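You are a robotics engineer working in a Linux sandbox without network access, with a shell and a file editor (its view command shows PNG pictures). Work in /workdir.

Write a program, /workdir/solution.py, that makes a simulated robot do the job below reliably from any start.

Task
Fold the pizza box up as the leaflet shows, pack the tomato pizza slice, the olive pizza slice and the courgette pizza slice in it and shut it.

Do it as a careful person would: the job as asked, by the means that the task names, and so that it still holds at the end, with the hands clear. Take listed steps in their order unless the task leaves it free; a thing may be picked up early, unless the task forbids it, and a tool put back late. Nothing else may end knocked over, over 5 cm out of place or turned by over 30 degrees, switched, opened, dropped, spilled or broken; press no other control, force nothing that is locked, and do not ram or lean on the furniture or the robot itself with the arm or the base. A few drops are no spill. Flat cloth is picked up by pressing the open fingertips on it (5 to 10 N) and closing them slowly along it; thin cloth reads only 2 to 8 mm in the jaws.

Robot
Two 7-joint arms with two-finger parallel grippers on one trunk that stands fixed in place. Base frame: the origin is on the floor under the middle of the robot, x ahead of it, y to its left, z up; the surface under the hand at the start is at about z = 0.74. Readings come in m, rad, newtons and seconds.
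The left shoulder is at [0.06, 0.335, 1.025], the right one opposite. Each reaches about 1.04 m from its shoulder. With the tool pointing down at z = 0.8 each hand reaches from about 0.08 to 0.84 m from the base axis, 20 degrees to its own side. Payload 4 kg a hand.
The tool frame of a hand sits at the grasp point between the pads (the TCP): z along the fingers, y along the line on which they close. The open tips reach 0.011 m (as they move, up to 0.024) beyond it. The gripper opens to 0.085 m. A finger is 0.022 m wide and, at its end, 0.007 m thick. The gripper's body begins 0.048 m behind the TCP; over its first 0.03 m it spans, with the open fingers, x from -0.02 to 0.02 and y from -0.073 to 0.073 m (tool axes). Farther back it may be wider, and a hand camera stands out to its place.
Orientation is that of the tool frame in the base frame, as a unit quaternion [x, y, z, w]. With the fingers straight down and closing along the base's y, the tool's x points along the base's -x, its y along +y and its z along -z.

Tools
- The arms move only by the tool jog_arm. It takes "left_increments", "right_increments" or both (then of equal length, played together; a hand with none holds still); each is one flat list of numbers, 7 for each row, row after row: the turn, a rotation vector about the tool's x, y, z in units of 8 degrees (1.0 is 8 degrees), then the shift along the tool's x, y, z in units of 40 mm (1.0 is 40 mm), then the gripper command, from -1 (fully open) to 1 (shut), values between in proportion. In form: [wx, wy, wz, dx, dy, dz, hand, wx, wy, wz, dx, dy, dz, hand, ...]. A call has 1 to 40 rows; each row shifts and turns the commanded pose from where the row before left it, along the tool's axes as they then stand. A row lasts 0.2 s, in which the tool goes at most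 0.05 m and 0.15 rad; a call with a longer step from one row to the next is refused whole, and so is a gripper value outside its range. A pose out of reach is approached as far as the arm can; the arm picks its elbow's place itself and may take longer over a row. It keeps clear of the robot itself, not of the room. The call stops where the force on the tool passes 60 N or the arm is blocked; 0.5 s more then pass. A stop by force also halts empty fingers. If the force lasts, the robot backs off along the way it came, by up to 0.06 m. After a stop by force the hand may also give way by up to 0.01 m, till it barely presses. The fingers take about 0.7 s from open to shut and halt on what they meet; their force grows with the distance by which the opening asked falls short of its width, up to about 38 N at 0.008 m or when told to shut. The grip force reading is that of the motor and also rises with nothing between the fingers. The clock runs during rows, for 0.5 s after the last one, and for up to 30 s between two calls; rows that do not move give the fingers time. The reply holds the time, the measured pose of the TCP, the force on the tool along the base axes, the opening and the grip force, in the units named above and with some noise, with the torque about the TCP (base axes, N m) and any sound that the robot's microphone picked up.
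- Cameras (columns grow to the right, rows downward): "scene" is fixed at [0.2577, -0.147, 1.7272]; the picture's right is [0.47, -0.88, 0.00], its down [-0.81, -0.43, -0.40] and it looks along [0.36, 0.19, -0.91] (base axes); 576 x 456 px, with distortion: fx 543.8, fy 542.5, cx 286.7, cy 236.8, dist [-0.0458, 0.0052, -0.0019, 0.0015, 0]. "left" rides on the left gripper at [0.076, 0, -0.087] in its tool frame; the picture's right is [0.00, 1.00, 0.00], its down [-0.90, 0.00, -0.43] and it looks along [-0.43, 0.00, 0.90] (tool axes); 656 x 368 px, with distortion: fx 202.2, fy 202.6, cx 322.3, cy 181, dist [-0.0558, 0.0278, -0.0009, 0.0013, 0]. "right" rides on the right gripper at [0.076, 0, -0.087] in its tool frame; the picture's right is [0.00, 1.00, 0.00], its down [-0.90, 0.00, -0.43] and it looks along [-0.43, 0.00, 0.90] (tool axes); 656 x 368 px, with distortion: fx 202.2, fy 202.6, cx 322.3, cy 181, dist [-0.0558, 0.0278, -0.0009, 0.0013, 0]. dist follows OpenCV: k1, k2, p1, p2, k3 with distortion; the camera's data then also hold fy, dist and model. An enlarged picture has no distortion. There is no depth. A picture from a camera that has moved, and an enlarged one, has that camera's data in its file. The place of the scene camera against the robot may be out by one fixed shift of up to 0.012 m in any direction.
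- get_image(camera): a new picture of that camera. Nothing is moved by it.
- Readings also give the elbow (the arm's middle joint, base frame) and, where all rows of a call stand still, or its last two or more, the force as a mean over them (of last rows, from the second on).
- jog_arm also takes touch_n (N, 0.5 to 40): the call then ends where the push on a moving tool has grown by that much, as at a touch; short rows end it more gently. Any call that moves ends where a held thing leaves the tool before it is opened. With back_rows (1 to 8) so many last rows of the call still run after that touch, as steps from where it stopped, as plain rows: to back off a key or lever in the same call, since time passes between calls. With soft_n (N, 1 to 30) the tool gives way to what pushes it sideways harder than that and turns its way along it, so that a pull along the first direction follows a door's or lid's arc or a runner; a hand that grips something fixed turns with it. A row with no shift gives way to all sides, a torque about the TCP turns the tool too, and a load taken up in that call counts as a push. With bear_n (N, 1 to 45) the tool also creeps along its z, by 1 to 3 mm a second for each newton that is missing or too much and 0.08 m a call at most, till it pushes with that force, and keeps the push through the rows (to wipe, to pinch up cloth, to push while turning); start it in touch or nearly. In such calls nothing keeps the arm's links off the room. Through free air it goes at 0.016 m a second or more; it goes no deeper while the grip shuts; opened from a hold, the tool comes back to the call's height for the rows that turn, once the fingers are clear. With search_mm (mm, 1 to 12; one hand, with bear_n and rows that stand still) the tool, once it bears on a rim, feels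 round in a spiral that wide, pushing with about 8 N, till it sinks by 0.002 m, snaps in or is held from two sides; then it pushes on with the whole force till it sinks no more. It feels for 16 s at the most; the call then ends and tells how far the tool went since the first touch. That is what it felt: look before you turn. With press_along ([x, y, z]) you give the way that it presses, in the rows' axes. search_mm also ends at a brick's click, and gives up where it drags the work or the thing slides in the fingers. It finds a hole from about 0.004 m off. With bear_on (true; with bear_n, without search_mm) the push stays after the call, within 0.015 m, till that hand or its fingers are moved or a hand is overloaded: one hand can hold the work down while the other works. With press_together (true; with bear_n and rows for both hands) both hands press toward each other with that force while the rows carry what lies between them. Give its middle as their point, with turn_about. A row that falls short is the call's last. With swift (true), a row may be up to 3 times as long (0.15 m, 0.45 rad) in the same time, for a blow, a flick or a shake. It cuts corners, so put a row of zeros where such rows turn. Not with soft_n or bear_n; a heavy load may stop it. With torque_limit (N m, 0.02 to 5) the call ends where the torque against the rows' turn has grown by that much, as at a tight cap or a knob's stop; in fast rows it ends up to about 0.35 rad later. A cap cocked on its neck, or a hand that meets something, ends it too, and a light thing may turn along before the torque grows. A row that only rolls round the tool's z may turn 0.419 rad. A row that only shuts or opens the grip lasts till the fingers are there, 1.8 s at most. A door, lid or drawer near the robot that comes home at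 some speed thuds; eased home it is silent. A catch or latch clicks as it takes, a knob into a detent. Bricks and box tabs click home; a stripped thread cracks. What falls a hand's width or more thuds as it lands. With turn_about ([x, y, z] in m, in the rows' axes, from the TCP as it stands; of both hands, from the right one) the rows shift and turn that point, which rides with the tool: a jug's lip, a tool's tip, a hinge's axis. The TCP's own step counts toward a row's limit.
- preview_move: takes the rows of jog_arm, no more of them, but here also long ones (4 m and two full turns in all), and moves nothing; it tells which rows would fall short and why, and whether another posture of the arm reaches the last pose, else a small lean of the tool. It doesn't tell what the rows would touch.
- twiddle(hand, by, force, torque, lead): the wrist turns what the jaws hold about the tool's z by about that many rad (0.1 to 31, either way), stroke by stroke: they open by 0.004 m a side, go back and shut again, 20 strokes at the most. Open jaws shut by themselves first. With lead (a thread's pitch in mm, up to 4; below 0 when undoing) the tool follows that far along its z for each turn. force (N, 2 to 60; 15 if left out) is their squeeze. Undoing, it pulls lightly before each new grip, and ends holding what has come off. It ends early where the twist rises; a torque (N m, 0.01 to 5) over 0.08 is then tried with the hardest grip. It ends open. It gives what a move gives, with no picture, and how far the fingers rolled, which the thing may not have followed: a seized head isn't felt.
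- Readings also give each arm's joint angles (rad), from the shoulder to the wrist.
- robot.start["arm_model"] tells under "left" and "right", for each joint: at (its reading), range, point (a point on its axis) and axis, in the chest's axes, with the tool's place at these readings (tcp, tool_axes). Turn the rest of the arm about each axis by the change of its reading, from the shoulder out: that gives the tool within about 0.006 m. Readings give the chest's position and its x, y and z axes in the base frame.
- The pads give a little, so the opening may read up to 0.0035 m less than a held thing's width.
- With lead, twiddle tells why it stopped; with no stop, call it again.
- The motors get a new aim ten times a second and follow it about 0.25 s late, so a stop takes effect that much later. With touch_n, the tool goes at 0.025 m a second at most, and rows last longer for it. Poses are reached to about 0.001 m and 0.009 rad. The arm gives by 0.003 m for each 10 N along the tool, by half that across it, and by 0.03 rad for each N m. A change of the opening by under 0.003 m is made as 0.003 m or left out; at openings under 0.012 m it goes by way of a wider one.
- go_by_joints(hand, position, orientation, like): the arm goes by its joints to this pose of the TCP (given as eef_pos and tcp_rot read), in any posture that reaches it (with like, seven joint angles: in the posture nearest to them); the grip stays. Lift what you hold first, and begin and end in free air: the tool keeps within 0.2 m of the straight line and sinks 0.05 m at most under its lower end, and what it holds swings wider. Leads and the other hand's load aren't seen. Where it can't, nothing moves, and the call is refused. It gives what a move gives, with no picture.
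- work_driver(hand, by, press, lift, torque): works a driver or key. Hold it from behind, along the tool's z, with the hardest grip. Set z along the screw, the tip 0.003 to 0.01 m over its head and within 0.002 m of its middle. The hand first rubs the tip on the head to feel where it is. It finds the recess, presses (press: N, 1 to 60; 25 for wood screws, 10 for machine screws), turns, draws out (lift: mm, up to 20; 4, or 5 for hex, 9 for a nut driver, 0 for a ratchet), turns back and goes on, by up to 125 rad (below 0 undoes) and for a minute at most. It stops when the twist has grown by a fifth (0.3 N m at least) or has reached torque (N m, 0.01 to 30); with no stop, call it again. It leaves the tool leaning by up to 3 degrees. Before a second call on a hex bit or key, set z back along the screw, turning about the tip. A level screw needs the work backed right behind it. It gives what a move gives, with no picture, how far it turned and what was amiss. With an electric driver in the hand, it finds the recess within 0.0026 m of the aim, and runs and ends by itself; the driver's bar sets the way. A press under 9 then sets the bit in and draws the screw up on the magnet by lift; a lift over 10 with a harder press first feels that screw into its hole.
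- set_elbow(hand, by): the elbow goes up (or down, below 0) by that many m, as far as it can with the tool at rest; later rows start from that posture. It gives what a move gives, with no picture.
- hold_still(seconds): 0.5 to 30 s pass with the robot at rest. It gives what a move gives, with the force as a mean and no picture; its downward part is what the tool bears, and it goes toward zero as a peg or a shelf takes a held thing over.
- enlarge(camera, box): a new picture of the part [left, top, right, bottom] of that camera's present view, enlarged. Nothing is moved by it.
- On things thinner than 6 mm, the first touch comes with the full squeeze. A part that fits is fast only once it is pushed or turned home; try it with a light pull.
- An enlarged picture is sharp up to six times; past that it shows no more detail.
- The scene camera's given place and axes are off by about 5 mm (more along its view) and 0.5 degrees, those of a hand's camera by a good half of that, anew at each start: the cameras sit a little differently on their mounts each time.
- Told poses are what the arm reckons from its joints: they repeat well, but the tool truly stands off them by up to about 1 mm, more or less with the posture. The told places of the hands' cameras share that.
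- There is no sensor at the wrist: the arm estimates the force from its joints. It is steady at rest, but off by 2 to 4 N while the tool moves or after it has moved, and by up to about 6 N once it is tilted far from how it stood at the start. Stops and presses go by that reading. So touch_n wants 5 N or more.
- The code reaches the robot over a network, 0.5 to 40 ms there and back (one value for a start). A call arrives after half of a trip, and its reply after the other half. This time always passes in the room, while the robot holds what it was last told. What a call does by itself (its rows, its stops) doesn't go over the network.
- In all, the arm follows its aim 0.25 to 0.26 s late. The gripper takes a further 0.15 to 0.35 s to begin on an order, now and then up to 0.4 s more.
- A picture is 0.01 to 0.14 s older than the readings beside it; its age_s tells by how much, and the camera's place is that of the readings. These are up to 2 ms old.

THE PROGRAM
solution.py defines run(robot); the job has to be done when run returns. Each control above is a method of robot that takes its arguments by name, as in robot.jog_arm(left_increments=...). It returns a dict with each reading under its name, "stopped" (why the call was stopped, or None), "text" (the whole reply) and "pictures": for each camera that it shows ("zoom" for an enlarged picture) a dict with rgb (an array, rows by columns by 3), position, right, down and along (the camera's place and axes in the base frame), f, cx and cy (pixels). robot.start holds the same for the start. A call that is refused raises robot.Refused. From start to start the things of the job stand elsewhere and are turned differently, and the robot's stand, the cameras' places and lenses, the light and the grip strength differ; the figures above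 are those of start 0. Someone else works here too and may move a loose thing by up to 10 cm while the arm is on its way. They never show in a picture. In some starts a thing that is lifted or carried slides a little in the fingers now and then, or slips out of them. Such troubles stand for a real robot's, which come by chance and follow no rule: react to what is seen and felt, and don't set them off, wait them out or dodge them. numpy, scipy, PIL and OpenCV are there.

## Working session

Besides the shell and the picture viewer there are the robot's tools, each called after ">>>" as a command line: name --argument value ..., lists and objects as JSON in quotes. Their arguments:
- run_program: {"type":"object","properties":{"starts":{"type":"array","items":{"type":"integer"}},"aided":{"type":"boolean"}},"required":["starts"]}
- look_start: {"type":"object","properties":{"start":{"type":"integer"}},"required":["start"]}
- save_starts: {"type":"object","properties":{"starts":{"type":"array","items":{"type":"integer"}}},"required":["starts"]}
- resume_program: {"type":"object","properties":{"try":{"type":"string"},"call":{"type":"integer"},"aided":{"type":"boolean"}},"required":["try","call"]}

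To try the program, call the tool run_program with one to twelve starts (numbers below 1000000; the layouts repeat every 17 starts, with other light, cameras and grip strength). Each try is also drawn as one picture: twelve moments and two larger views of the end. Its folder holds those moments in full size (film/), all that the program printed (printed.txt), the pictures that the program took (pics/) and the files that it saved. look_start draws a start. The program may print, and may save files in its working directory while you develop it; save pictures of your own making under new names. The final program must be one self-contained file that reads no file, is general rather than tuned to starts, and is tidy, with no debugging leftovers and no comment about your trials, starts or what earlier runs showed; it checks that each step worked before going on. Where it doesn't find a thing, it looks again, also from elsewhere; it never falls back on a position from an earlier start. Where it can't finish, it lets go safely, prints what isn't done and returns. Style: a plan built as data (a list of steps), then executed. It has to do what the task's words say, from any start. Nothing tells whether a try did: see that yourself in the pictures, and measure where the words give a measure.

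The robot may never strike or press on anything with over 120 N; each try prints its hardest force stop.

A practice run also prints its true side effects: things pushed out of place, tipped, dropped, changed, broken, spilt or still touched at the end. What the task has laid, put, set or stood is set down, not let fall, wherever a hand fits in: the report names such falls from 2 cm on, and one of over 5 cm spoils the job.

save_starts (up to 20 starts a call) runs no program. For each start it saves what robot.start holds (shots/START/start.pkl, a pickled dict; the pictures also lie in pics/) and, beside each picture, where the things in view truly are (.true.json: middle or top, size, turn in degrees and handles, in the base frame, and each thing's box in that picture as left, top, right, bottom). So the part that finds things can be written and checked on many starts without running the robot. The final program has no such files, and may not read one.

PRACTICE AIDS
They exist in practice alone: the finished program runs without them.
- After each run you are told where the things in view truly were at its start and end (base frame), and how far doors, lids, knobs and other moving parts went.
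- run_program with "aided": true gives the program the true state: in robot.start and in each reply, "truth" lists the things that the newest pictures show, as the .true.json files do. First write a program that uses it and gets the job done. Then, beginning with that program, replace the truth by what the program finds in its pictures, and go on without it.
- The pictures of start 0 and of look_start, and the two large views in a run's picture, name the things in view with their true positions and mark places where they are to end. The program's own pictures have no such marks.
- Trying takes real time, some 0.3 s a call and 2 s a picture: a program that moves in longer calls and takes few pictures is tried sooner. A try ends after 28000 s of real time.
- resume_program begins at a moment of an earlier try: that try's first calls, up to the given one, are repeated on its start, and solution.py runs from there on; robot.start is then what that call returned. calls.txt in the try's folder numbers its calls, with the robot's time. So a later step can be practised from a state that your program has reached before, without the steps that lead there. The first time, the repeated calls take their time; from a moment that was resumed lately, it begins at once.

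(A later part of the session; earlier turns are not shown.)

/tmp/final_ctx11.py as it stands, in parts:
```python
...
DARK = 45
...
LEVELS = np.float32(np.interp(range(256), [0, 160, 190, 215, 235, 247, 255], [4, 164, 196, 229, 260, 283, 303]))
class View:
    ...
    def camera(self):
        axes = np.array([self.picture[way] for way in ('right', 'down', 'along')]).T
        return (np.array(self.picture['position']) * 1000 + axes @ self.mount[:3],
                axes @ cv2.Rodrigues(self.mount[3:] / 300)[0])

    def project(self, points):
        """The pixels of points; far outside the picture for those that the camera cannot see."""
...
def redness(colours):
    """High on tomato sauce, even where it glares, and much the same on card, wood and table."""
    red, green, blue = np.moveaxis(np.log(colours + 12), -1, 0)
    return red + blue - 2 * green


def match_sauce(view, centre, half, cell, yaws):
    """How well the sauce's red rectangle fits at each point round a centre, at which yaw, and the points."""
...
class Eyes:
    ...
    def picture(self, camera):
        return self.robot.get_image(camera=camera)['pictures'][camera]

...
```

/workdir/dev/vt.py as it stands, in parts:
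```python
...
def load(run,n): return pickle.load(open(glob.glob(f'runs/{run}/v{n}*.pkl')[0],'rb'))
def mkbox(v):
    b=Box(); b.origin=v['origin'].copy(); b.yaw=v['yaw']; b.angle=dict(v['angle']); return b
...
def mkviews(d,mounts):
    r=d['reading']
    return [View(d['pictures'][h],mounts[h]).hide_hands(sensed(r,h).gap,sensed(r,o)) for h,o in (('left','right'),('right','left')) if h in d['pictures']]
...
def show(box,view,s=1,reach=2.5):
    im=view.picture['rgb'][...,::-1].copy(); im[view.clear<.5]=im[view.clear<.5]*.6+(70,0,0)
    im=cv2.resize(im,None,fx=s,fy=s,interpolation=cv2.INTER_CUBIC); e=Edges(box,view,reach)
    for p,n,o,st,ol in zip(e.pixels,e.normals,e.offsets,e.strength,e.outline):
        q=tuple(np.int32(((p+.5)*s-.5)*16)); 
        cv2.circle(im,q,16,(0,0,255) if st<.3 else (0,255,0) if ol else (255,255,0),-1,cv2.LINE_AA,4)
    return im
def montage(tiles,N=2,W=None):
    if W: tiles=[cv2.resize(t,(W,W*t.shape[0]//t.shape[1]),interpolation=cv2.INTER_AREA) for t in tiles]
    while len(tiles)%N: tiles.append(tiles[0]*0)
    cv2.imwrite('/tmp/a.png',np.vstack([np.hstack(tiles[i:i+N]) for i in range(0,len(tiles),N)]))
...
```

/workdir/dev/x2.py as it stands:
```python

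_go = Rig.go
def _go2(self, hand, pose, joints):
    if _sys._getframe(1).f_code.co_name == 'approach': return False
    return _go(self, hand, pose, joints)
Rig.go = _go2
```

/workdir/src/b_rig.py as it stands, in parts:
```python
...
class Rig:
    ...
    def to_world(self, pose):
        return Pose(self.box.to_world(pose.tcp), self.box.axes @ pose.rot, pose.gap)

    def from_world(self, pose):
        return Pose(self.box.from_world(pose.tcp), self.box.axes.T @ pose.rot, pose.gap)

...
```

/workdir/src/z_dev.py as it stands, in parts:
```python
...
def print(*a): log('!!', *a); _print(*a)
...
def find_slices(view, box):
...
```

>>> run_program --starts '[2033,3010]' --aided true

```text
start 2033: the program ran to its end; ended at 814 s after 446 calls; force stops 0; side effects: none; picture: runs/081_start2033/film.png
truly, at the start (base frame, m): pizza box middle [0.489, 0.09, 0.741], turned -1.0 degrees; tomato pizza slice middle [0.499, -0.333, 0.762], turned -82.0 degrees; pizza box inside top [0.489, 0.092, 0.743], turned -1.0 degrees; olive pizza slice middle [0.576, -0.326, 0.762], turned -88.0 degrees; courgette pizza slice middle [0.654, -0.32, 0.762], turned -89.0 degrees; pizza box left side middle [0.372, 0.093, 0.741], turned to 0.0 degrees (shut 90.0, open 0.0); pizza box left front ear middle [0.37, -0.015, 0.741], turned to -0.0 degrees (shut 90.0, open 0.0); pizza box front wall middle [0.487, -0.017, 0.741], turned to -0.0 degrees (shut 90.0, open 0.0); pizza box wall top middle [0.486, -0.046, 0.741], turned to -0.0 degrees (shut 90.0, open 0.0); pizza box left back ear middle [0.375, 0.199, 0.741], turned to 0.0 degrees (shut 90.0, open 0.0); pizza box inner wall middle [0.485, -0.075, 0.741], turned to -0.0 degrees (shut 90.0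, open 0.0); pizza board middle [0.576, -0.326, 0.746], turned -85.0 degrees; pizza box back wall middle [0.492, 0.197, 0.741], turned to -0.0 degrees (shut 90.0, open 0.0); pizza box right side middle [0.606, 0.087, 0.741], turned to 0.0 degrees (shut 90.0, open 0.0); pizza box right front ear middle [0.604, -0.02, 0.741], turned to -0.0 degrees (shut 90.0, open 0.0); pizza box left lid wing middle [0.387, 0.305, 0.741], turned to 0.0 degrees (shut 90.0, open 0.0)
truly, at the end (base frame, m): pizza box middle [0.51, 0.162, 0.741], turned 0.0 degrees; pizza box wall top middle [0.509, 0.083, 0.792], turned to 93.2 degrees (shut 90.0, open 0.0); pizza box back wall middle [0.51, 0.244, 0.767], turned to 87.5 degrees (shut 90.0, open 0.0); pizza box lid middle [0.51, 0.169, 0.792], turned to 92.5 degrees (shut 90.0, open 0.0); pizza box front wall middle [0.509, 0.08, 0.767], turned to 89.5 degrees (shut 90.0, open 0.0); pizza box lid flap middle [0.509, 0.091, 0.771], turned to 87.2 degrees (shut 90.0, open 0.0); pizza box inner wall middle [0.509, 0.087, 0.767], turned to 86.0 degrees (shut 90.0, open 0.0); pizza box left lid wing middle [0.424, 0.165, 0.773], turned to 93.4 degrees (shut 90.0, open 0.0); pizza box right lid wing middle [0.596, 0.165, 0.773], turned to 92.1 degrees (shut 90.0, open 0.0); pizza box right side middle [0.601, 0.161, 0.767], turned to 90.3 degrees (shut 90.0, open 0.0); pizza box left side middle [0.418, 0.162, 0.767], turned to 90.0 degrees (shut 90.0, open 0.0); box leaflet middle [0.798, 0.1, 0.873], turned -91.0 degrees; pizza board middle [0.576, -0.326, 0.746], turned -85.0 degrees
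truly, parts that move: pizza box left side turns from 90 (shut) to 0 (open) degrees: 0 at the start, 0 to 158.9 on the way, 90 at the end; pizza box left front ear turns from 90 (shut) to 0 (open) degrees: -0 at the start, -72.2 to 166.7 on the way, 89.6 at the end; pizza box front wall turns from 90 (shut) to 0 (open) degrees: -0 at the start, -0 to 90.7 on the way, 89.5 at the end; pizza box wall top turns from 90 (shut) to 0 (open) degrees: -0 at the start, -0 to 95 on the way, 93.2 at the end; pizza box left back ear turns from 90 (shut) to 0 (open) degrees: 0 at the start, -72.2 to 172 on the way, 89.5 at the end; pizza box inner wall turns from 90 (shut) to 0 (open) degrees: -0 at the start, -0 to 135.8 on the way, 86 at the end; pizza box back wall turns from 90 (shut) to 0 (open) degrees: -0 at the start, -0.3 to 90.5 on the way, 87.5 at the end; pizza box right side turns from 90 (shut) to 0 (open) degrees: 0 at the start, 0 to 158.1 on the way, 90.3 at the end

start 3010: the program ran to its end; ended at 912 s after 502 calls; force stops 0; side effects: none; picture: runs/081_start3010/film.png
truly, at the start (base frame, m): pizza box middle [0.644, 0.27, 0.741], turned 4.0 degrees; tomato pizza slice middle [0.681, -0.099, 0.762], turned -112.0 degrees; pizza box inside top [0.643, 0.272, 0.743], turned 4.0 degrees; olive pizza slice middle [0.751, -0.133, 0.762], turned -118.0 degrees; courgette pizza slice middle [0.821, -0.167, 0.762], turned -119.0 degrees; pizza box left side middle [0.527, 0.262, 0.741], turned to 0.0 degrees (shut 90.0, open 0.0); pizza box left front ear middle [0.535, 0.154, 0.741], turned to -0.0 degrees (shut 90.0, open 0.0); pizza box left back ear middle [0.519, 0.368, 0.741], turned to 0.0 degrees (shut 90.0, open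 0.0); pizza box front wall middle [0.651, 0.163, 0.741], turned to -0.0 degrees (shut 90.0, open 0.0); pizza box back wall middle [0.636, 0.377, 0.741], turned to -0.0 degrees (shut 90.0, open 0.0); pizza box wall top middle [0.653, 0.134, 0.741], turned to -0.0 degrees (shut 90.0, open 0.0); pizza box left lid wing middle [0.522, 0.474, 0.741], turned to 0.0 degrees (shut 90.0, open 0.0); pizza box inner wall middle [0.655, 0.106, 0.741], turned to -0.0 degrees (shut 90.0, open 0.0); pizza box lid middle [0.628, 0.479, 0.741], turned to 0.0 degrees (shut 90.0, open 0.0); pizza box right side middle [0.76, 0.279, 0.741], turned to 0.0 degrees (shut 90.0, open 0.0); pizza box right front ear middle [0.768, 0.171, 0.741], turned to -0.0 degrees (shut 90.0, open 0.0)
truly, at the end (base frame, m): pizza box middle [0.545, 0.165, 0.741], turned 0.0 degrees; pizza box wall top middle [0.544, 0.086, 0.792], turned to 93.3 degrees (shut 90.0, open 0.0); pizza box back wall middle [0.545, 0.248, 0.767], turned to 87.5 degrees (shut 90.0, open 0.0); pizza box lid middle [0.545, 0.172, 0.792], turned to 92.6 degrees (shut 90.0, open 0.0); pizza box front wall middle [0.544, 0.083, 0.767], turned to 89.5 degrees (shut 90.0, open 0.0); pizza box lid flap middle [0.544, 0.095, 0.771], turned to 87.1 degrees (shut 90.0, open 0.0); pizza box inner wall middle [0.544, 0.09, 0.767], turned to 85.9 degrees (shut 90.0, open 0.0); pizza box left lid wing middle [0.459, 0.169, 0.773], turned to 92.5 degrees (shut 90.0, open 0.0); pizza box right lid wing middle [0.631, 0.168, 0.773], turned to 93.7 degrees (shut 90.0, open 0.0); pizza box left side middle [0.453, 0.165, 0.767], turned to 89.7 degrees (shut 90.0, open 0.0); pizza box right side middle [0.636, 0.164, 0.767], turned to 90.8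 degrees (shut 90.0, open 0.0); pizza board middle [0.751, -0.133, 0.746], turned -116.0 degrees; box leaflet middle [0.901, 0.228, 0.873], turned -87.0 degrees
truly, parts that move: pizza box left side turns from 90 (shut) to 0 (open) degrees: 0 at the start, 0 to 158.8 on the way, 89.7 at the end; pizza box left front ear turns from 90 (shut) to 0 (open) degrees: -0 at the start, -71.9 to 171.6 on the way, 89.6 at the end; pizza box left back ear turns from 90 (shut) to 0 (open) degrees: 0 at the start, -71.8 to 172 on the way, 89.4 at the end; pizza box front wall turns from 90 (shut) to 0 (open) degrees: -0 at the start, -0 to 90.6 on the way, 89.5 at the end; pizza box back wall turns from 90 (shut) to 0 (open) degrees: -0 at the start, -0.3 to 90.5 on the way, 87.5 at the end; pizza box wall top turns from 90 (shut) to 0 (open) degrees: -0 at the start, -0 to 95 on the way, 93.3 at the end; pizza box left lid wing turns from 90 (shut) to 0 (open) degrees: 0 at the start, 0 to 156.4 on the way, 92.5 at the end; pizza box inner wall turns from 90 (shut) to 0 (open) degrees: -0 at the start, -0 to 136.4 on the way, 85.9 at the end
fold the near side up: the edge slips off the fingers
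make room for the third slice: the arm stopped: stopped in row 5 (right hand): the force on the tool changed by as much as was asked; the commanded pose now lies on the row's line, as far along as the tool got
```

```bash
cd /workdir; L=runs/081_start3010/log.txt; awk '/^== 2 /,/^== 3 /' $L | cut -c1-170; echo ......; awk '/^== 20 /,/^== 22 /' $L | cut -c1-170 | tail -48
```

```text
== 2 fold the near side up (call 51)
52 84s fold_side:1299 go_b L | 
53 91s fold_side:1299 go_b L | 
54 92s fold_side:1299 L | 
55 94s hold_down:1170 go_b R | 
56 96s hold_down:1170 go_b R | 
57 98s hold_down:1170 R | 
59 LOOK  0.1s 419:0.83 moved 0.7,0.3,0.2 ERR -0.2,-0.6,-0.1 
60 99s hold_down:1172 R e0,-0,-0 F4,-2,0 | 
61 101s hold_down:1172 R e3,3,16 F1,-3,22 | 
63 LOOK  0.1s 348:0.76 moved 0.1,-0.3,-0.0 ERR -0.1,-0.9,-0.1 
64 103s fold_side:1301 L e-0,0,-0 F-1,-2,-3 | 
65 105s lift_edge:1201 L | 
66 106s lift_edge:1203 L e-3,-0,0 F-6,-1,-1 R e7,1,17 F5,-2,22 | 
67 112s lift_edge:1204 L e-4,-0,0 F-6,-3,0 R e7,1,16 F5,-2,22 | ns=50
68 115s lift_edge:1209 L R e3,3,16 F2,-2,21 | ns=16
69 119s fold_over:1227 L e-2,-0,1 F-4,-2,0 | ns=81
70 121s fold_over:1228 L e-3,0,7 F-9,1,12 | ns=146 nfe=-24 nbe=-24
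71 122s fold_over:1232 L e-2,-0,6 F-7,2,10 | ns=156 nfe=-58 nbe=-58
72 130s fold_over:1234 hold | ns=159 nfe=-72 nbe=-72
73 133s fold_over:1235 L | ns=94 nfe=-40 nbe=-40
74 135s fold_over:1236 L | 
75 137s fold_side:1303 L | 
77 LOOK  1.8s 333:0.78 moved 1.0,0.1,0.0 ns=-3.8(31:1.00) nfe=4.8(13:0.32) nbe=3.2(35:0.29) ERR +0.7,-0.8,+0.1 ns-98 nfe+45 nbe+43
78 141s fold_side:1299 go_b L | 
79 142s fold_side:1299 go_b L | 
80 143s fold_side:1299 L | 
81 146s fold_side:1301 L | 
82 147s lift_edge:1201 L | 
83 149s lift_edge:1203 L R e8,1,17 F6,-3,22 | 
84 155s lift_edge:1204 L R e7,1,16 F6,-3,22 | 
85 158s lift_edge:1209 L R e3,3,16 F3,-4,23 | 
86 159s lift_edge:1201 L | 
87 161s lift_edge:1203 L R e10,0,17 F9,-6,24 | 
88 167s lift_edge:1204 L R e9,1,17 F6,-7,24 | @=547,167,1
89 170s lift_edge:1209 L R e3,3,16 F1,-6,24 | 
90 172s lift_edge:1201 L e-0,-1,0 F-2,-2,-3 | 
91 174s lift_edge:1203 L R e12,-0,18 F10,-7,25 | 
92 180s lift_edge:1204 L e1,-1,0 F1,-1,-1 R e10,1,17 F7,-9,26 | @=546,167,1
93 183s lift_edge:1209 L R e3,4,16 F-1,-7,27 | 
!! fold the near side up: the edge slips off the fingers
94 184s run:1870 L | 
95 186s run:1870 L | 
96 187s run:1870 R e-0,3,1 F2,-2,3 | @=542,169,1
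97 190s run:1870 R e-2,3,-2 F2,1,0 | @=541,169,1
98 194s run:1870 go_b L | 
99 197s run:1870 go_b L | 
100 199s run:1870 L | 
101 200s run:1870 L | 
102 202s run:1870 go_b R | 
103 205s run:1870 go_b R | 
104 206s run:1870 R | 
105 208s run:1870 R | 
107 LOOK  1.9s 526:0.72 moved -7.3,3.5,-0.8 ns=94.3(108:0.63) nfe=3.1(26:0.15) nbe=-39.3(52:0.67) ERR -0.7,-0.3,-0.0 nfe+43
== 1 reslide
== 3 fold the far side up (call 107)
......
403 767s feels_sli:1591 hold R o39.2/1.1 | 
404 768s feels_sli:1591 hold R o39.2/1.2 | 
406 770s carry:1618 R o39.2/1.4 | oli=750,-133,790,-118,0
  HELD 0.98 0.92 0.65 0.53 0.38 0.28 0 0
408 773s carry:1618 R o39.2/1.1 | oli=508,0,790,-89,0
  HELD 0.89 0.82 0.58 0.50 0.40 0.32 0 0
410 774s carry:1618 R o39.2/1.3 | oli=509,15,816,-89,0
411 776s carry:1618 R o39.2/1.4 | oli=506,167,815,-89,0
412 778s carry:1618 R o39.2/1.6 | oli=506,167,777,-89,0
  HELD 0.89 0.84 0.61 0.53 0.41 0.23 0 0
414 779s carry:1618 R o39.2/1.3 | oli=506,166,753,-89,0
415 781s release:1610 R | @=544,168,0 tom=582,168,753,-90,0 oli=505,166,753,-89,0
416 782s pack_slic:1669 R | 
417 784s pack_slic:1670 R | @=544,168,-0
419 LOOK  0.1s 706:0.78 moved -1.7,0.1,-0.2 ERR -0.4,+1.0,+0.6 l+2 flp-5 nbe-4 fag-3
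SLICES oli@-40,4,3,-1[oli -7,-1,0,-1]
== 21 make room for the third slice (call 419)
420 785s make_room:1688 go_b R | 
421 786s make_room:1688 go_b R | 
422 787s make_room:1688 R | 
423 789s make_room:1688 R | 
424 791s make_room:1689 R | @=544,168,0
425 792s make_room:1690 R e0,-0,14 F1,0,-1 | oli=505,166,751,-89,0
!! make room for the third slice: the arm stopped: stopped in row 5 (right hand): the force on the tool changed by as much as was asked; the commanded pose now lies on th
426 794s run:1870 R | oli=505,166,752,-89,0
427 796s run:1870 R | 
428 797s run:1870 go_b L | 
429 798s run:1870 go_b L | 
430 799s run:1870 L | 
431 801s run:1870 go_b R | @=544,168,-0
432 803s run:1870 go_b R | 
433 804s run:1870 R | 
434 806s run:1870 R | 
436 LOOK  0.1s 698:0.79 moved 0.7,0.2,0.0 ERR +0.4,+1.2,+0.6 l+2 flp-5 nbe-4 fag-3
SLICES oli@-40,4,3,-1[oli -7,-1,1,-1] oli@39,5,3,-1[tom -7,1,0,0]
437 807s make_room:1688 go_b R | 
438 808s make_room:1688 go_b R | 
439 809s make_room:1688 R | 
440 811s make_room:1688 R | 
441 813s make_room:1689 R | @=544,168,0
442 814s make_room:1690 R | 
443 818s make_room:1692 R | bw=43 tom=601,168,753,-88,0 oli=487,166,752,-90,0
444 818s make_room:1693 hold R | 
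445 820s make_room:1694 R | 
446 822s make_room:1695 R | l=18
448 LOOK  0.1s 702:0.75 moved 0.2,0.3,0.2 ERR +0.4,+1.5,+0.6 l+2 flp-5 nbe-4 fag-3
SLICES oli@-60,4,3,-2[oli -7,-2,1,-2] tom@57,5,3,1[tom -8,1,0,-0]
== 22 pack the courgette slice (call 448)
```

```bash
cd /workdir; ls runs/081_start3010/v0[67]* runs/081_start3010/v4[0-5]*; python3 - <<'EOF'
exec(open('/workdir/dev/vt.py').read())
T=[]
d=load('081_start3010','077'); V=mkviews(d,d['mounts']); t=mkbox(d['truth'])
T+=[show(mkbox(d['after']),V[0]),show(mkbox(d['after']),V[1]),show(t,V[0]),show(t,V[1])]
for n in ('419','436'):
    d=load('081_start3010',n); T.append(d['pictures']['right']['rgb'][...,::-1].copy())
montage(T,2)
EOF
```

```text
runs/081_start3010/v063_look.pkl
runs/081_start3010/v077_look.pkl
runs/081_start3010/v405_grip.pkl
runs/081_start3010/v407_held.pkl
runs/081_start3010/v409_held.pkl
runs/081_start3010/v413_held.pkl
runs/081_start3010/v419_look.pkl
runs/081_start3010/v436_look.pkl
runs/081_start3010/v448_look.pkl
runs/081_start3010/v452_slice.pkl
runs/081_start3010/v454_low.pkl
```

View /tmp/a.png

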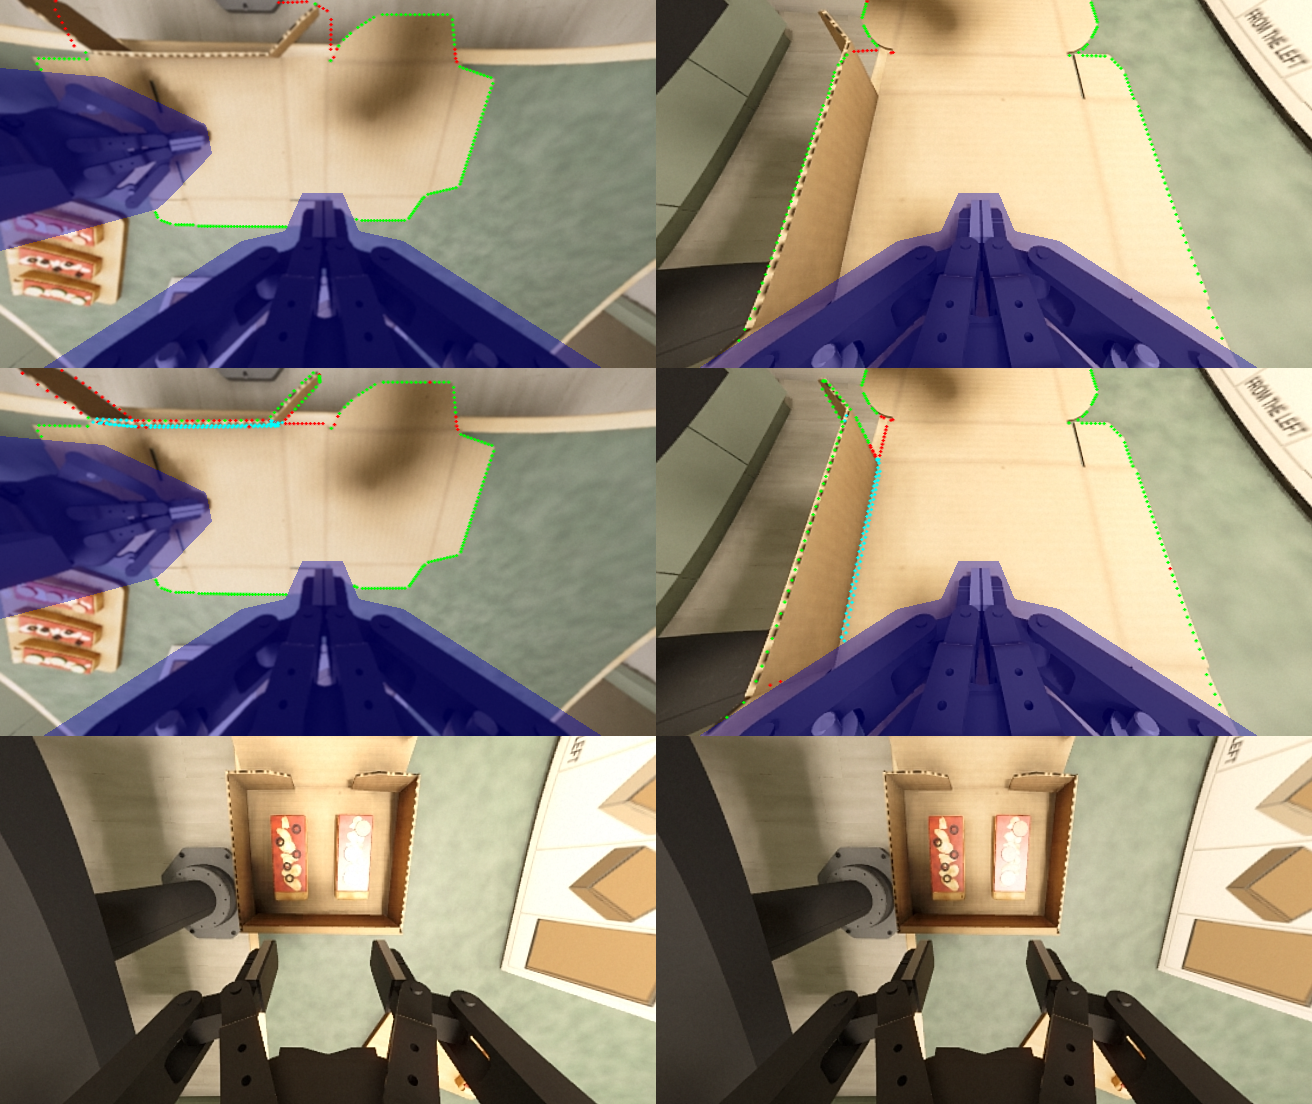

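```bash
cd /workdir; python3 - <<'EOF'
exec(open('/workdir/dev/vt.py').read())
np.set_printoptions(precision=2)
d=load('081_start3010','419'); V=mkviews(d,d['mounts']); b=mkbox(d['after']); v=V[1]
plain=np.median(redness(v.rgb[v.rgb[...,1]>DARK][::15])); print('plain',plain)
for x in (39,-40):
    c=b.to_world((x,4,15)); s,y,p=match_sauce(v,c,66,2,[b.yaw+90]); print(x,'score',s.max())
pts=b.to_world([(x,y,15) for y in (-30,0,30) for x in (10,20,23,39,55,58,68)])
px=np.int32(v.project(pts)); raw=v.picture['rgb'][px[:,1],px[:,0]]; print(np.c_[raw,redness(LEVELS[raw])].tolist().__repr__()[:0]); 
for r,q in zip(raw,redness(LEVELS[raw])): print(r,round(float(q),2),end=' | ')
print(); print('cam',b.from_world(v.camera()[0]))
print([ (b.from_world(p.centre).round(),round(p.yaw)) for p in find_slices(V[0],b)])
T=[cv2.resize(d['pictures']['right']['rgb'][20:220,200:440,::-1],(656,546),interpolation=cv2.INTER_CUBIC)[80:448],show(b,V[0])]
montage(T,2)
EOF
```

```text
plain -0.11500645
39 score 0.30017254
-40 score 0.81955945

[228 187 135] -0.06 | [241 193 161] 0.11 | [255 255 240] -0.11 | [255 255 255] 0.0 | [255 255 254] -0.01 | [255 254 240] -0.1 | [247 207 152] -0.07 | [255 222 164] -0.11 | [255 214 179] 0.07 | [255 250 231] -0.09 | [255 254 255] 0.02 | [253 254 245] -0.08 | [255 247 222] -0.09 | [248 208 155] -0.05 | [255 225 170] -0.11 | [197 120  74] 0.06 | [255 209 186] 0.17 | [255 253 230] -0.14 | [255 253 232] -0.13 | [251 211 186] 0.11 | [252 210 153] -0.06 | 
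cam [ -0.1   -2.88 270.76]
[(array([37., -1.,  3.]), 90), (array([-42.,  -2.,   3.]), 88)]
```

View /tmp/a.png

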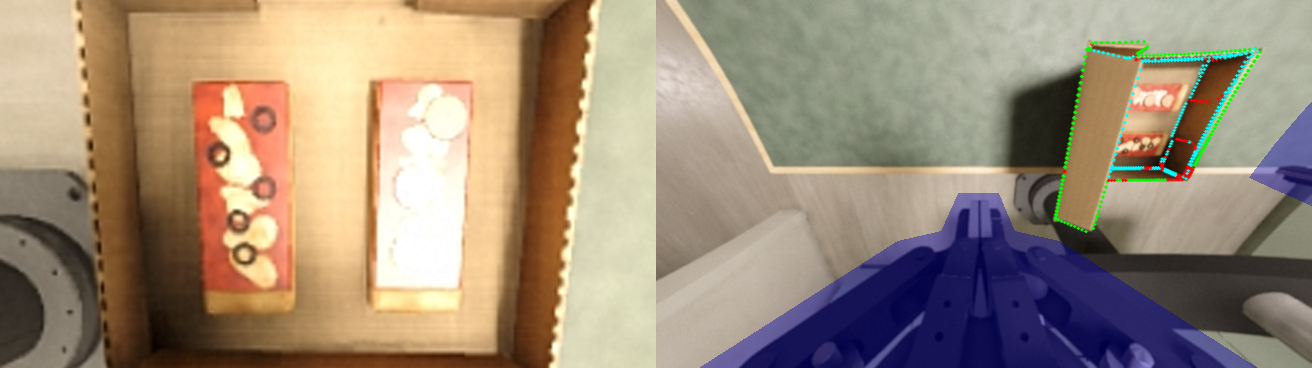

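```bash
cd /workdir; ls; wc -l src/*.py
```

```text
dev
pics
runs
shots
solution.py
src
start0
  212 src/a_geom.py
  330 src/b_rig.py
  163 src/c1_map.py
  164 src/c2_fit.py
   98 src/c3_slices.py
  120 src/c4_eyes.py
  778 src/d_steps.py
  186 src/z_dev.py
 2051 total
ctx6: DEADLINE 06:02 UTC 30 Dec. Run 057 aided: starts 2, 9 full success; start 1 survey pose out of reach
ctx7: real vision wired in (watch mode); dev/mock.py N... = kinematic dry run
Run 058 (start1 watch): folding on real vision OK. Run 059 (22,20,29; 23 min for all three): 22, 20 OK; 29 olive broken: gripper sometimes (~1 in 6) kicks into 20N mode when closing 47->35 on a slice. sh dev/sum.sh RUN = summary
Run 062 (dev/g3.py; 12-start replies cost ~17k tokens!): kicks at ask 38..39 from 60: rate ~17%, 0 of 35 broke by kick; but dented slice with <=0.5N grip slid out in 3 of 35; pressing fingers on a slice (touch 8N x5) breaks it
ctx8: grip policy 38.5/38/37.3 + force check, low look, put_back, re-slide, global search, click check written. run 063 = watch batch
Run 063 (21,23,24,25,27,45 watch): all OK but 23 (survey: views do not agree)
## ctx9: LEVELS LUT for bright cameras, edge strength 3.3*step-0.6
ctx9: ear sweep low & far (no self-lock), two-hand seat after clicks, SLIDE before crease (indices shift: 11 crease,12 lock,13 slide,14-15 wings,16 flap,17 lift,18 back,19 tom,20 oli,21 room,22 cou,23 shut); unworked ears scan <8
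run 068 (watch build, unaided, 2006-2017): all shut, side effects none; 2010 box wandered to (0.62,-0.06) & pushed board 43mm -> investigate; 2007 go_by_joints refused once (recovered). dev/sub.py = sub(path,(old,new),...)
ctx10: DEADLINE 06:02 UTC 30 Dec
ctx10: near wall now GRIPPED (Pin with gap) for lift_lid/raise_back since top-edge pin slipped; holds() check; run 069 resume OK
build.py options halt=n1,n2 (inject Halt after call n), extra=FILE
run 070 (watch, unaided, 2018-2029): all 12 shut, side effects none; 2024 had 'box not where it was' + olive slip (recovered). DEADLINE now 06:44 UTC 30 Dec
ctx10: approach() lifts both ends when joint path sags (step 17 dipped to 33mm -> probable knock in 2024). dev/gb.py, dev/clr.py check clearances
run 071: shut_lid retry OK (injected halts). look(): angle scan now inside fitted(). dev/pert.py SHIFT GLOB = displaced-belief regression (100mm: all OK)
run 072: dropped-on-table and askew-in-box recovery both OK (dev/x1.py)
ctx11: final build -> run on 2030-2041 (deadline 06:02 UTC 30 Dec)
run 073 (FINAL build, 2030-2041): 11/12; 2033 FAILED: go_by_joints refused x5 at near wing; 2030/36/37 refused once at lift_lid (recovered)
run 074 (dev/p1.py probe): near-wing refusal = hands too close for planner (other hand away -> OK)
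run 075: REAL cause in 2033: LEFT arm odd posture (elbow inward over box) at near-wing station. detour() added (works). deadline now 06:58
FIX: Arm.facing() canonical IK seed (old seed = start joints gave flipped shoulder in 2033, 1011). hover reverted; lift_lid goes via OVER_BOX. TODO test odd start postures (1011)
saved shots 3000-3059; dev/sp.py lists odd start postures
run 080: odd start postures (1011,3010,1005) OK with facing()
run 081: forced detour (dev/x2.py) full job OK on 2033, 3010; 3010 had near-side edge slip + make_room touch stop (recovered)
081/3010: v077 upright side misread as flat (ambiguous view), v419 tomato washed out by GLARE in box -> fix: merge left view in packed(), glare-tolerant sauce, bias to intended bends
```

```bash
cd /workdir; cat src/c3_slices.py src/c4_eyes.py
```

```text
# ---------------------------------------------------------------- finding the slices

SAUCE_HALF = np.array([44.0, 20.5])
SAUCE_HEIGHT = 12
BOARD_HEIGHT = 12
# Places of the toppings, along and across a slice, from the middle of its sauce.
DISCS = [(-31, 6), (-1, -5), (28, -3)]
CHEESE = [(-19, 0), (-14, 2), (14, 3)]
OLIVES = [(-30, 10), (-15.5, -10), (-1, 9.5), (13.5, -2.5), (28, 0)]


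class Slice(NamedTuple):
    """A slice as seen: its underside below the sauce's middle, its long axis, and how like each kind it is."""
    centre: np.ndarray
    yaw: float
    likeness: dict


def level_grid(centre, yaw, half, cell):
    """Points on a level rectangle, and their offsets along and across it."""
    along, across = (int(size / cell) for size in half)
    offsets = cell * np.dstack(np.mgrid[-along:along + 1, -across:across + 1])
    return centre + offsets @ turn(Z, yaw).T[:2], offsets


def redness(colours):
    """High on tomato sauce, even where it glares, and much the same on card, wood and table."""
    red, green, blue = np.moveaxis(np.log(colours + 12), -1, 0)
    return red + blue - 2 * green


def match_sauce(view, centre, half, cell, yaws):
    """How well the sauce's red rectangle fits at each point round a centre, at which yaw, and the points."""
    points, _ = level_grid(centre, 0, (half, half), cell)
    colours, clear = view.sample(view.project(points))
    plain = np.median(redness(view.rgb[view.rgb[..., 1] > DARK][::15]))
    sauce = np.clip((redness(colours) - plain - 0.09) / 0.18, 0, 1) * (clear & (colours[..., 0] > DARK))
    _, offsets = level_grid(0, 0, (58, 58), cell)
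    scores = []
    for yaw in yaws:
        outside = (np.abs(offsets @ turn(Z, yaw)[:2, :2]) - SAUCE_HALF).max(2)
        inner = np.clip(-outside / cell, 0, 1) * np.where(outside > -6, 1, 0.1)
        outer = np.clip(outside / cell, 0, 1) * (outside < 7)
        kernel = inner / inner.sum() - outer / outer.sum()
        scores.append(cv2.filter2D(np.float32(sauce), -1, kernel, borderType=cv2.BORDER_CONSTANT))
    return np.max(scores, 0), np.asarray(yaws)[np.argmax(scores, 0)], points


def floor_under(view, box, sauce, yaw):
    """The height of what a slice lies on: the box's base, the board or the table."""
    if over_base(box.from_world(sauce)):
        return CARD
    points, offsets = level_grid(sauce - Z * SAUCE_HEIGHT, yaw, (40, 32), 2)
    colours, clear = view.sample(view.project(points))
    beside = view.cardness(colours)[(np.abs(offsets[..., 1]) > 26) & clear]
    return BOARD_HEIGHT if (beside > 0.6).sum() >= 0.4 * len(beside) else 0


def examine(view, box, sauce, yaw):
    """The slice whose sauce was roughly found at a point."""
    position, top = view.camera()[0], TABLE + floor_under(view, box, sauce, yaw) + SAUCE_HEIGHT
    sauce = position + (sauce - position) * (position[2] - top) / (position[2] - sauce[2])
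    scores, yaws, points = match_sauce(view, sauce, 66, 1, yaw + arc(-7.5, 7.5, 1.5))
    best = np.unravel_index(scores.argmax(), scores.shape)
    sauce, yaw = points[best], yaws[best]

    def round_about(places, radius, way):
        """The logarithm of the mean colour on circles round some places on the slice."""
        offsets = np.array(places)[:, None] + radius * np.array(sincos(np.arange(0, 360, 30))).T
        return np.log(view.sample(view.project(sauce + offsets @ turn(Z, way).T[:2]))[0].mean((0, 1)))

    ways = (yaw, yaw + 180)
    olive = max(round_about(OLIVES, 8, way)[0] - round_about(OLIVES, 3.5, way)[0] for way in ways)
    orange = min((round_about(DISCS, 4, way) - round_about(CHEESE, 2, way)) @ (1, -1, 0) for way in ways)
    likeness = {'tomato': orange - olive, 'olive': olive, 'courgette': -orange - olive}
    return Slice(sauce - Z * SAUCE_HEIGHT, yaw, likeness)


def find_slices(view, box):
    position, axes = view.camera()
    centre = np.r_[(position + axes[:, 2] * 60)[:2], TABLE + 20]
    scores, yaws, points = match_sauce(view, centre, 380, 2.5, range(0, 180, 6))
    slices = []
    while scores.max() > 0.35 and len(slices) < 3:
        best = np.unravel_index(scores.argmax(), scores.shape)
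        piece = examine(view, box, points[best], yaws[best])
        if all(np.linalg.norm(piece.centre - other.centre) > 25 for other in slices):
            slices.append(piece)
        scores[(np.abs((points - points[best]) @ turn(Z, yaws[best]))[..., :2] < (80, 41)).all(2)] = 0
    return slices


def toppings(view, hand, drop, half):
    """The pattern on a level strip that runs along the top of a slice in the hand, or so far below it."""
    yaw = np.degrees(np.arctan2(hand.rot[1, 1], hand.rot[0, 1])) + 90
    points, _ = level_grid(hand.tip + Z * (8 - drop), yaw, half, 1)
    shade = np.log(view.sample(view.project(points))[0][..., 1])
    return cv2.GaussianBlur(shade, (0, 0), 1) - cv2.GaussianBlur(shade, (0, 0), 6)
# ---------------------------------------------------------------- keeping track

class Eyes:
    """Keeps what is known of the box, the table and the slices in step with what the cameras show."""

    def __init__(self, robot, rig, box):
        self.robot, self.rig, self.box = robot, rig, box
        self.mounts = {hand: np.zeros(6) for hand in HANDS}
        self.table = None
        self.latest = []
        self.loose = []
        self.gripped = None

    def picture(self, camera):
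        return self.robot.get_image(camera=camera)['pictures'][camera]

    def view(self, hand):
        other = self.rig.sensed('left' if hand == 'right' else 'right')
        return View(self.picture(hand), self.mounts[hand]).hide_hands(self.rig.sensed(hand).gap, other)

    def views(self):
        return [self.view(hand) for hand in HANDS]

    def adopt(self, box):
        self.box.origin, self.box.yaw = box.origin, box.yaw
        self.box.angle.update(box.angle | LOCKED if box.locked else box.angle)

    def find_blank(self):
        """Finds the blank roughly, anywhere on the table. Gives the hands' views."""
        views = self.views()
        score, box = search_box(self.box, [*views, View(self.picture('scene'), np.zeros(6))], range(-60, 61, 3))
        if score < 0.2:
            raise Halt('the blank is not in view')
        self.adopt(box)
        return views

    def calibrate(self, far_views, views):
        """Fits the blank and the cameras' mounts to close views, and maps the table."""
        _, box = search_box(self.box, views, range(-30, 31, 3))
        box = refine(box, views, {}, (25, 18, 9, 4, 3, 2.5), list(self.mounts.values()))
        if min(share_seen(box, [view]) for view in views) < 0.6:
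            for mount in self.mounts.values():
                mount[:] = 0
            raise Halt('the views of the blank do not agree')
        self.adopt(box)
        self.table = Table(box, views + far_views)
        for view in far_views + views:
            self.loose = max(self.loose_in(view), self.loose, key=len)

    def look(self, bends=None):
        """Finds the box anew, and tells whether that has worked.

        `bends` names the panels that have been worked on, with the angles at which they should now rest.
        """
        bends, views = bends or {}, self.views()
        spreads = {PANELS[name].parent: 4 for name in bends if 'ear' in name} | dict.fromkeys(bends, 8)
        seeds = [self.box.varied(angles=bends), self.box] if bends else [self.box]

        def best_of(*boxes):
            return max(boxes, key=lambda option: merit(option, views))

        def fitted(starts):
            fit = best_of(*[refine(start, views, free) for start in starts for free in [spreads, {}][not bends:]])
            if all(share_seen(fit, views, name) >= 0.6 for name in bends):
                return fit
            return best_of(fit, refine(scan_angles(fit, views, bends), views, spreads, (4, 3, 2.5)))

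        box = fitted(seeds)
        if share_seen(box, views) < 0.62:
            box = best_of(box, fitted([search_about(seed, views) for seed in seeds]))
        if share_seen(box, views) < 0.45:
            box = best_of(box, fitted([search_about(search_box(seed, views, range(-42, 43, 6))[1], views, ())
                                       for seed in seeds]))
        if share_seen(box, views) < 0.45 or support(box, views)[1].sum() < 80:
            return False
        self.adopt(box)
        self.latest = views
        return True

    def inside(self, piece):
        return over_base(self.box.from_world(piece.centre))

    def loose_in(self, view):
        """The slices that a view shows well outside the box.

        Glare can hide the toppings, so what earlier views have shown of a slice's kind still counts.
        """
        seen = [piece for piece in find_slices(view, self.box)
                if (np.abs(self.box.from_world(piece.centre)[:2]) > 105).any()]
        for piece, known in product(seen, self.loose):
            if np.linalg.norm(piece.centre - known.centre) < 25:
                piece.likeness.update({kind: like + known.likeness[kind] for kind, like in piece.likeness.items()})
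        return seen

    def packed(self):
        """The slices in the box, at the right hand's latest look at it."""
        return [piece for piece in find_slices(self.latest[1], self.box) if self.inside(piece)]

    def still_lies(self, centre, heading):
        """Whether the right hand, close above, sees a slice with a centre and a heading in the box frame."""
        sauce = self.box.to_world(centre) + Z * SAUCE_HEIGHT
        scores, _, points = match_sauce(self.view('right'), sauce, 76, 2, [self.box.yaw + 90 + heading])
        best = np.unravel_index(scores.argmax(), scores.shape)
        return scores[np.linalg.norm(points - sauce, axis=2) < 6].max() > max(0.3, 0.7 * scores[best])

    def note_grip(self):
        """Remembers how the slice between the right fingers looks."""
        self.gripped = toppings(self.view('right'), self.rig.sensed('right'), 0, (40, 14))

    def slip(self):
        """How far the slice has slid along the fingers since it was gripped."""
        view, hand, fits = self.view('right'), self.rig.sensed('right'), []
        for drop in (0, 6, 18, 26, 40, 60):
            strip = toppings(view, hand, drop, (62, 20))
            _, score, _, (_, row) = cv2.minMaxLoc(cv2.matchTemplate(strip, self.gripped, cv2.TM_CCOEFF_NORMED))
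            fits.append((score, drop, row - (len(strip) - len(self.gripped)) / 2))
        score, drop, slid = max(fits)
        if score < 0.5 or drop > 10:
            raise Halt('the slice has slipped in the fingers or out of them')
        return slid
```

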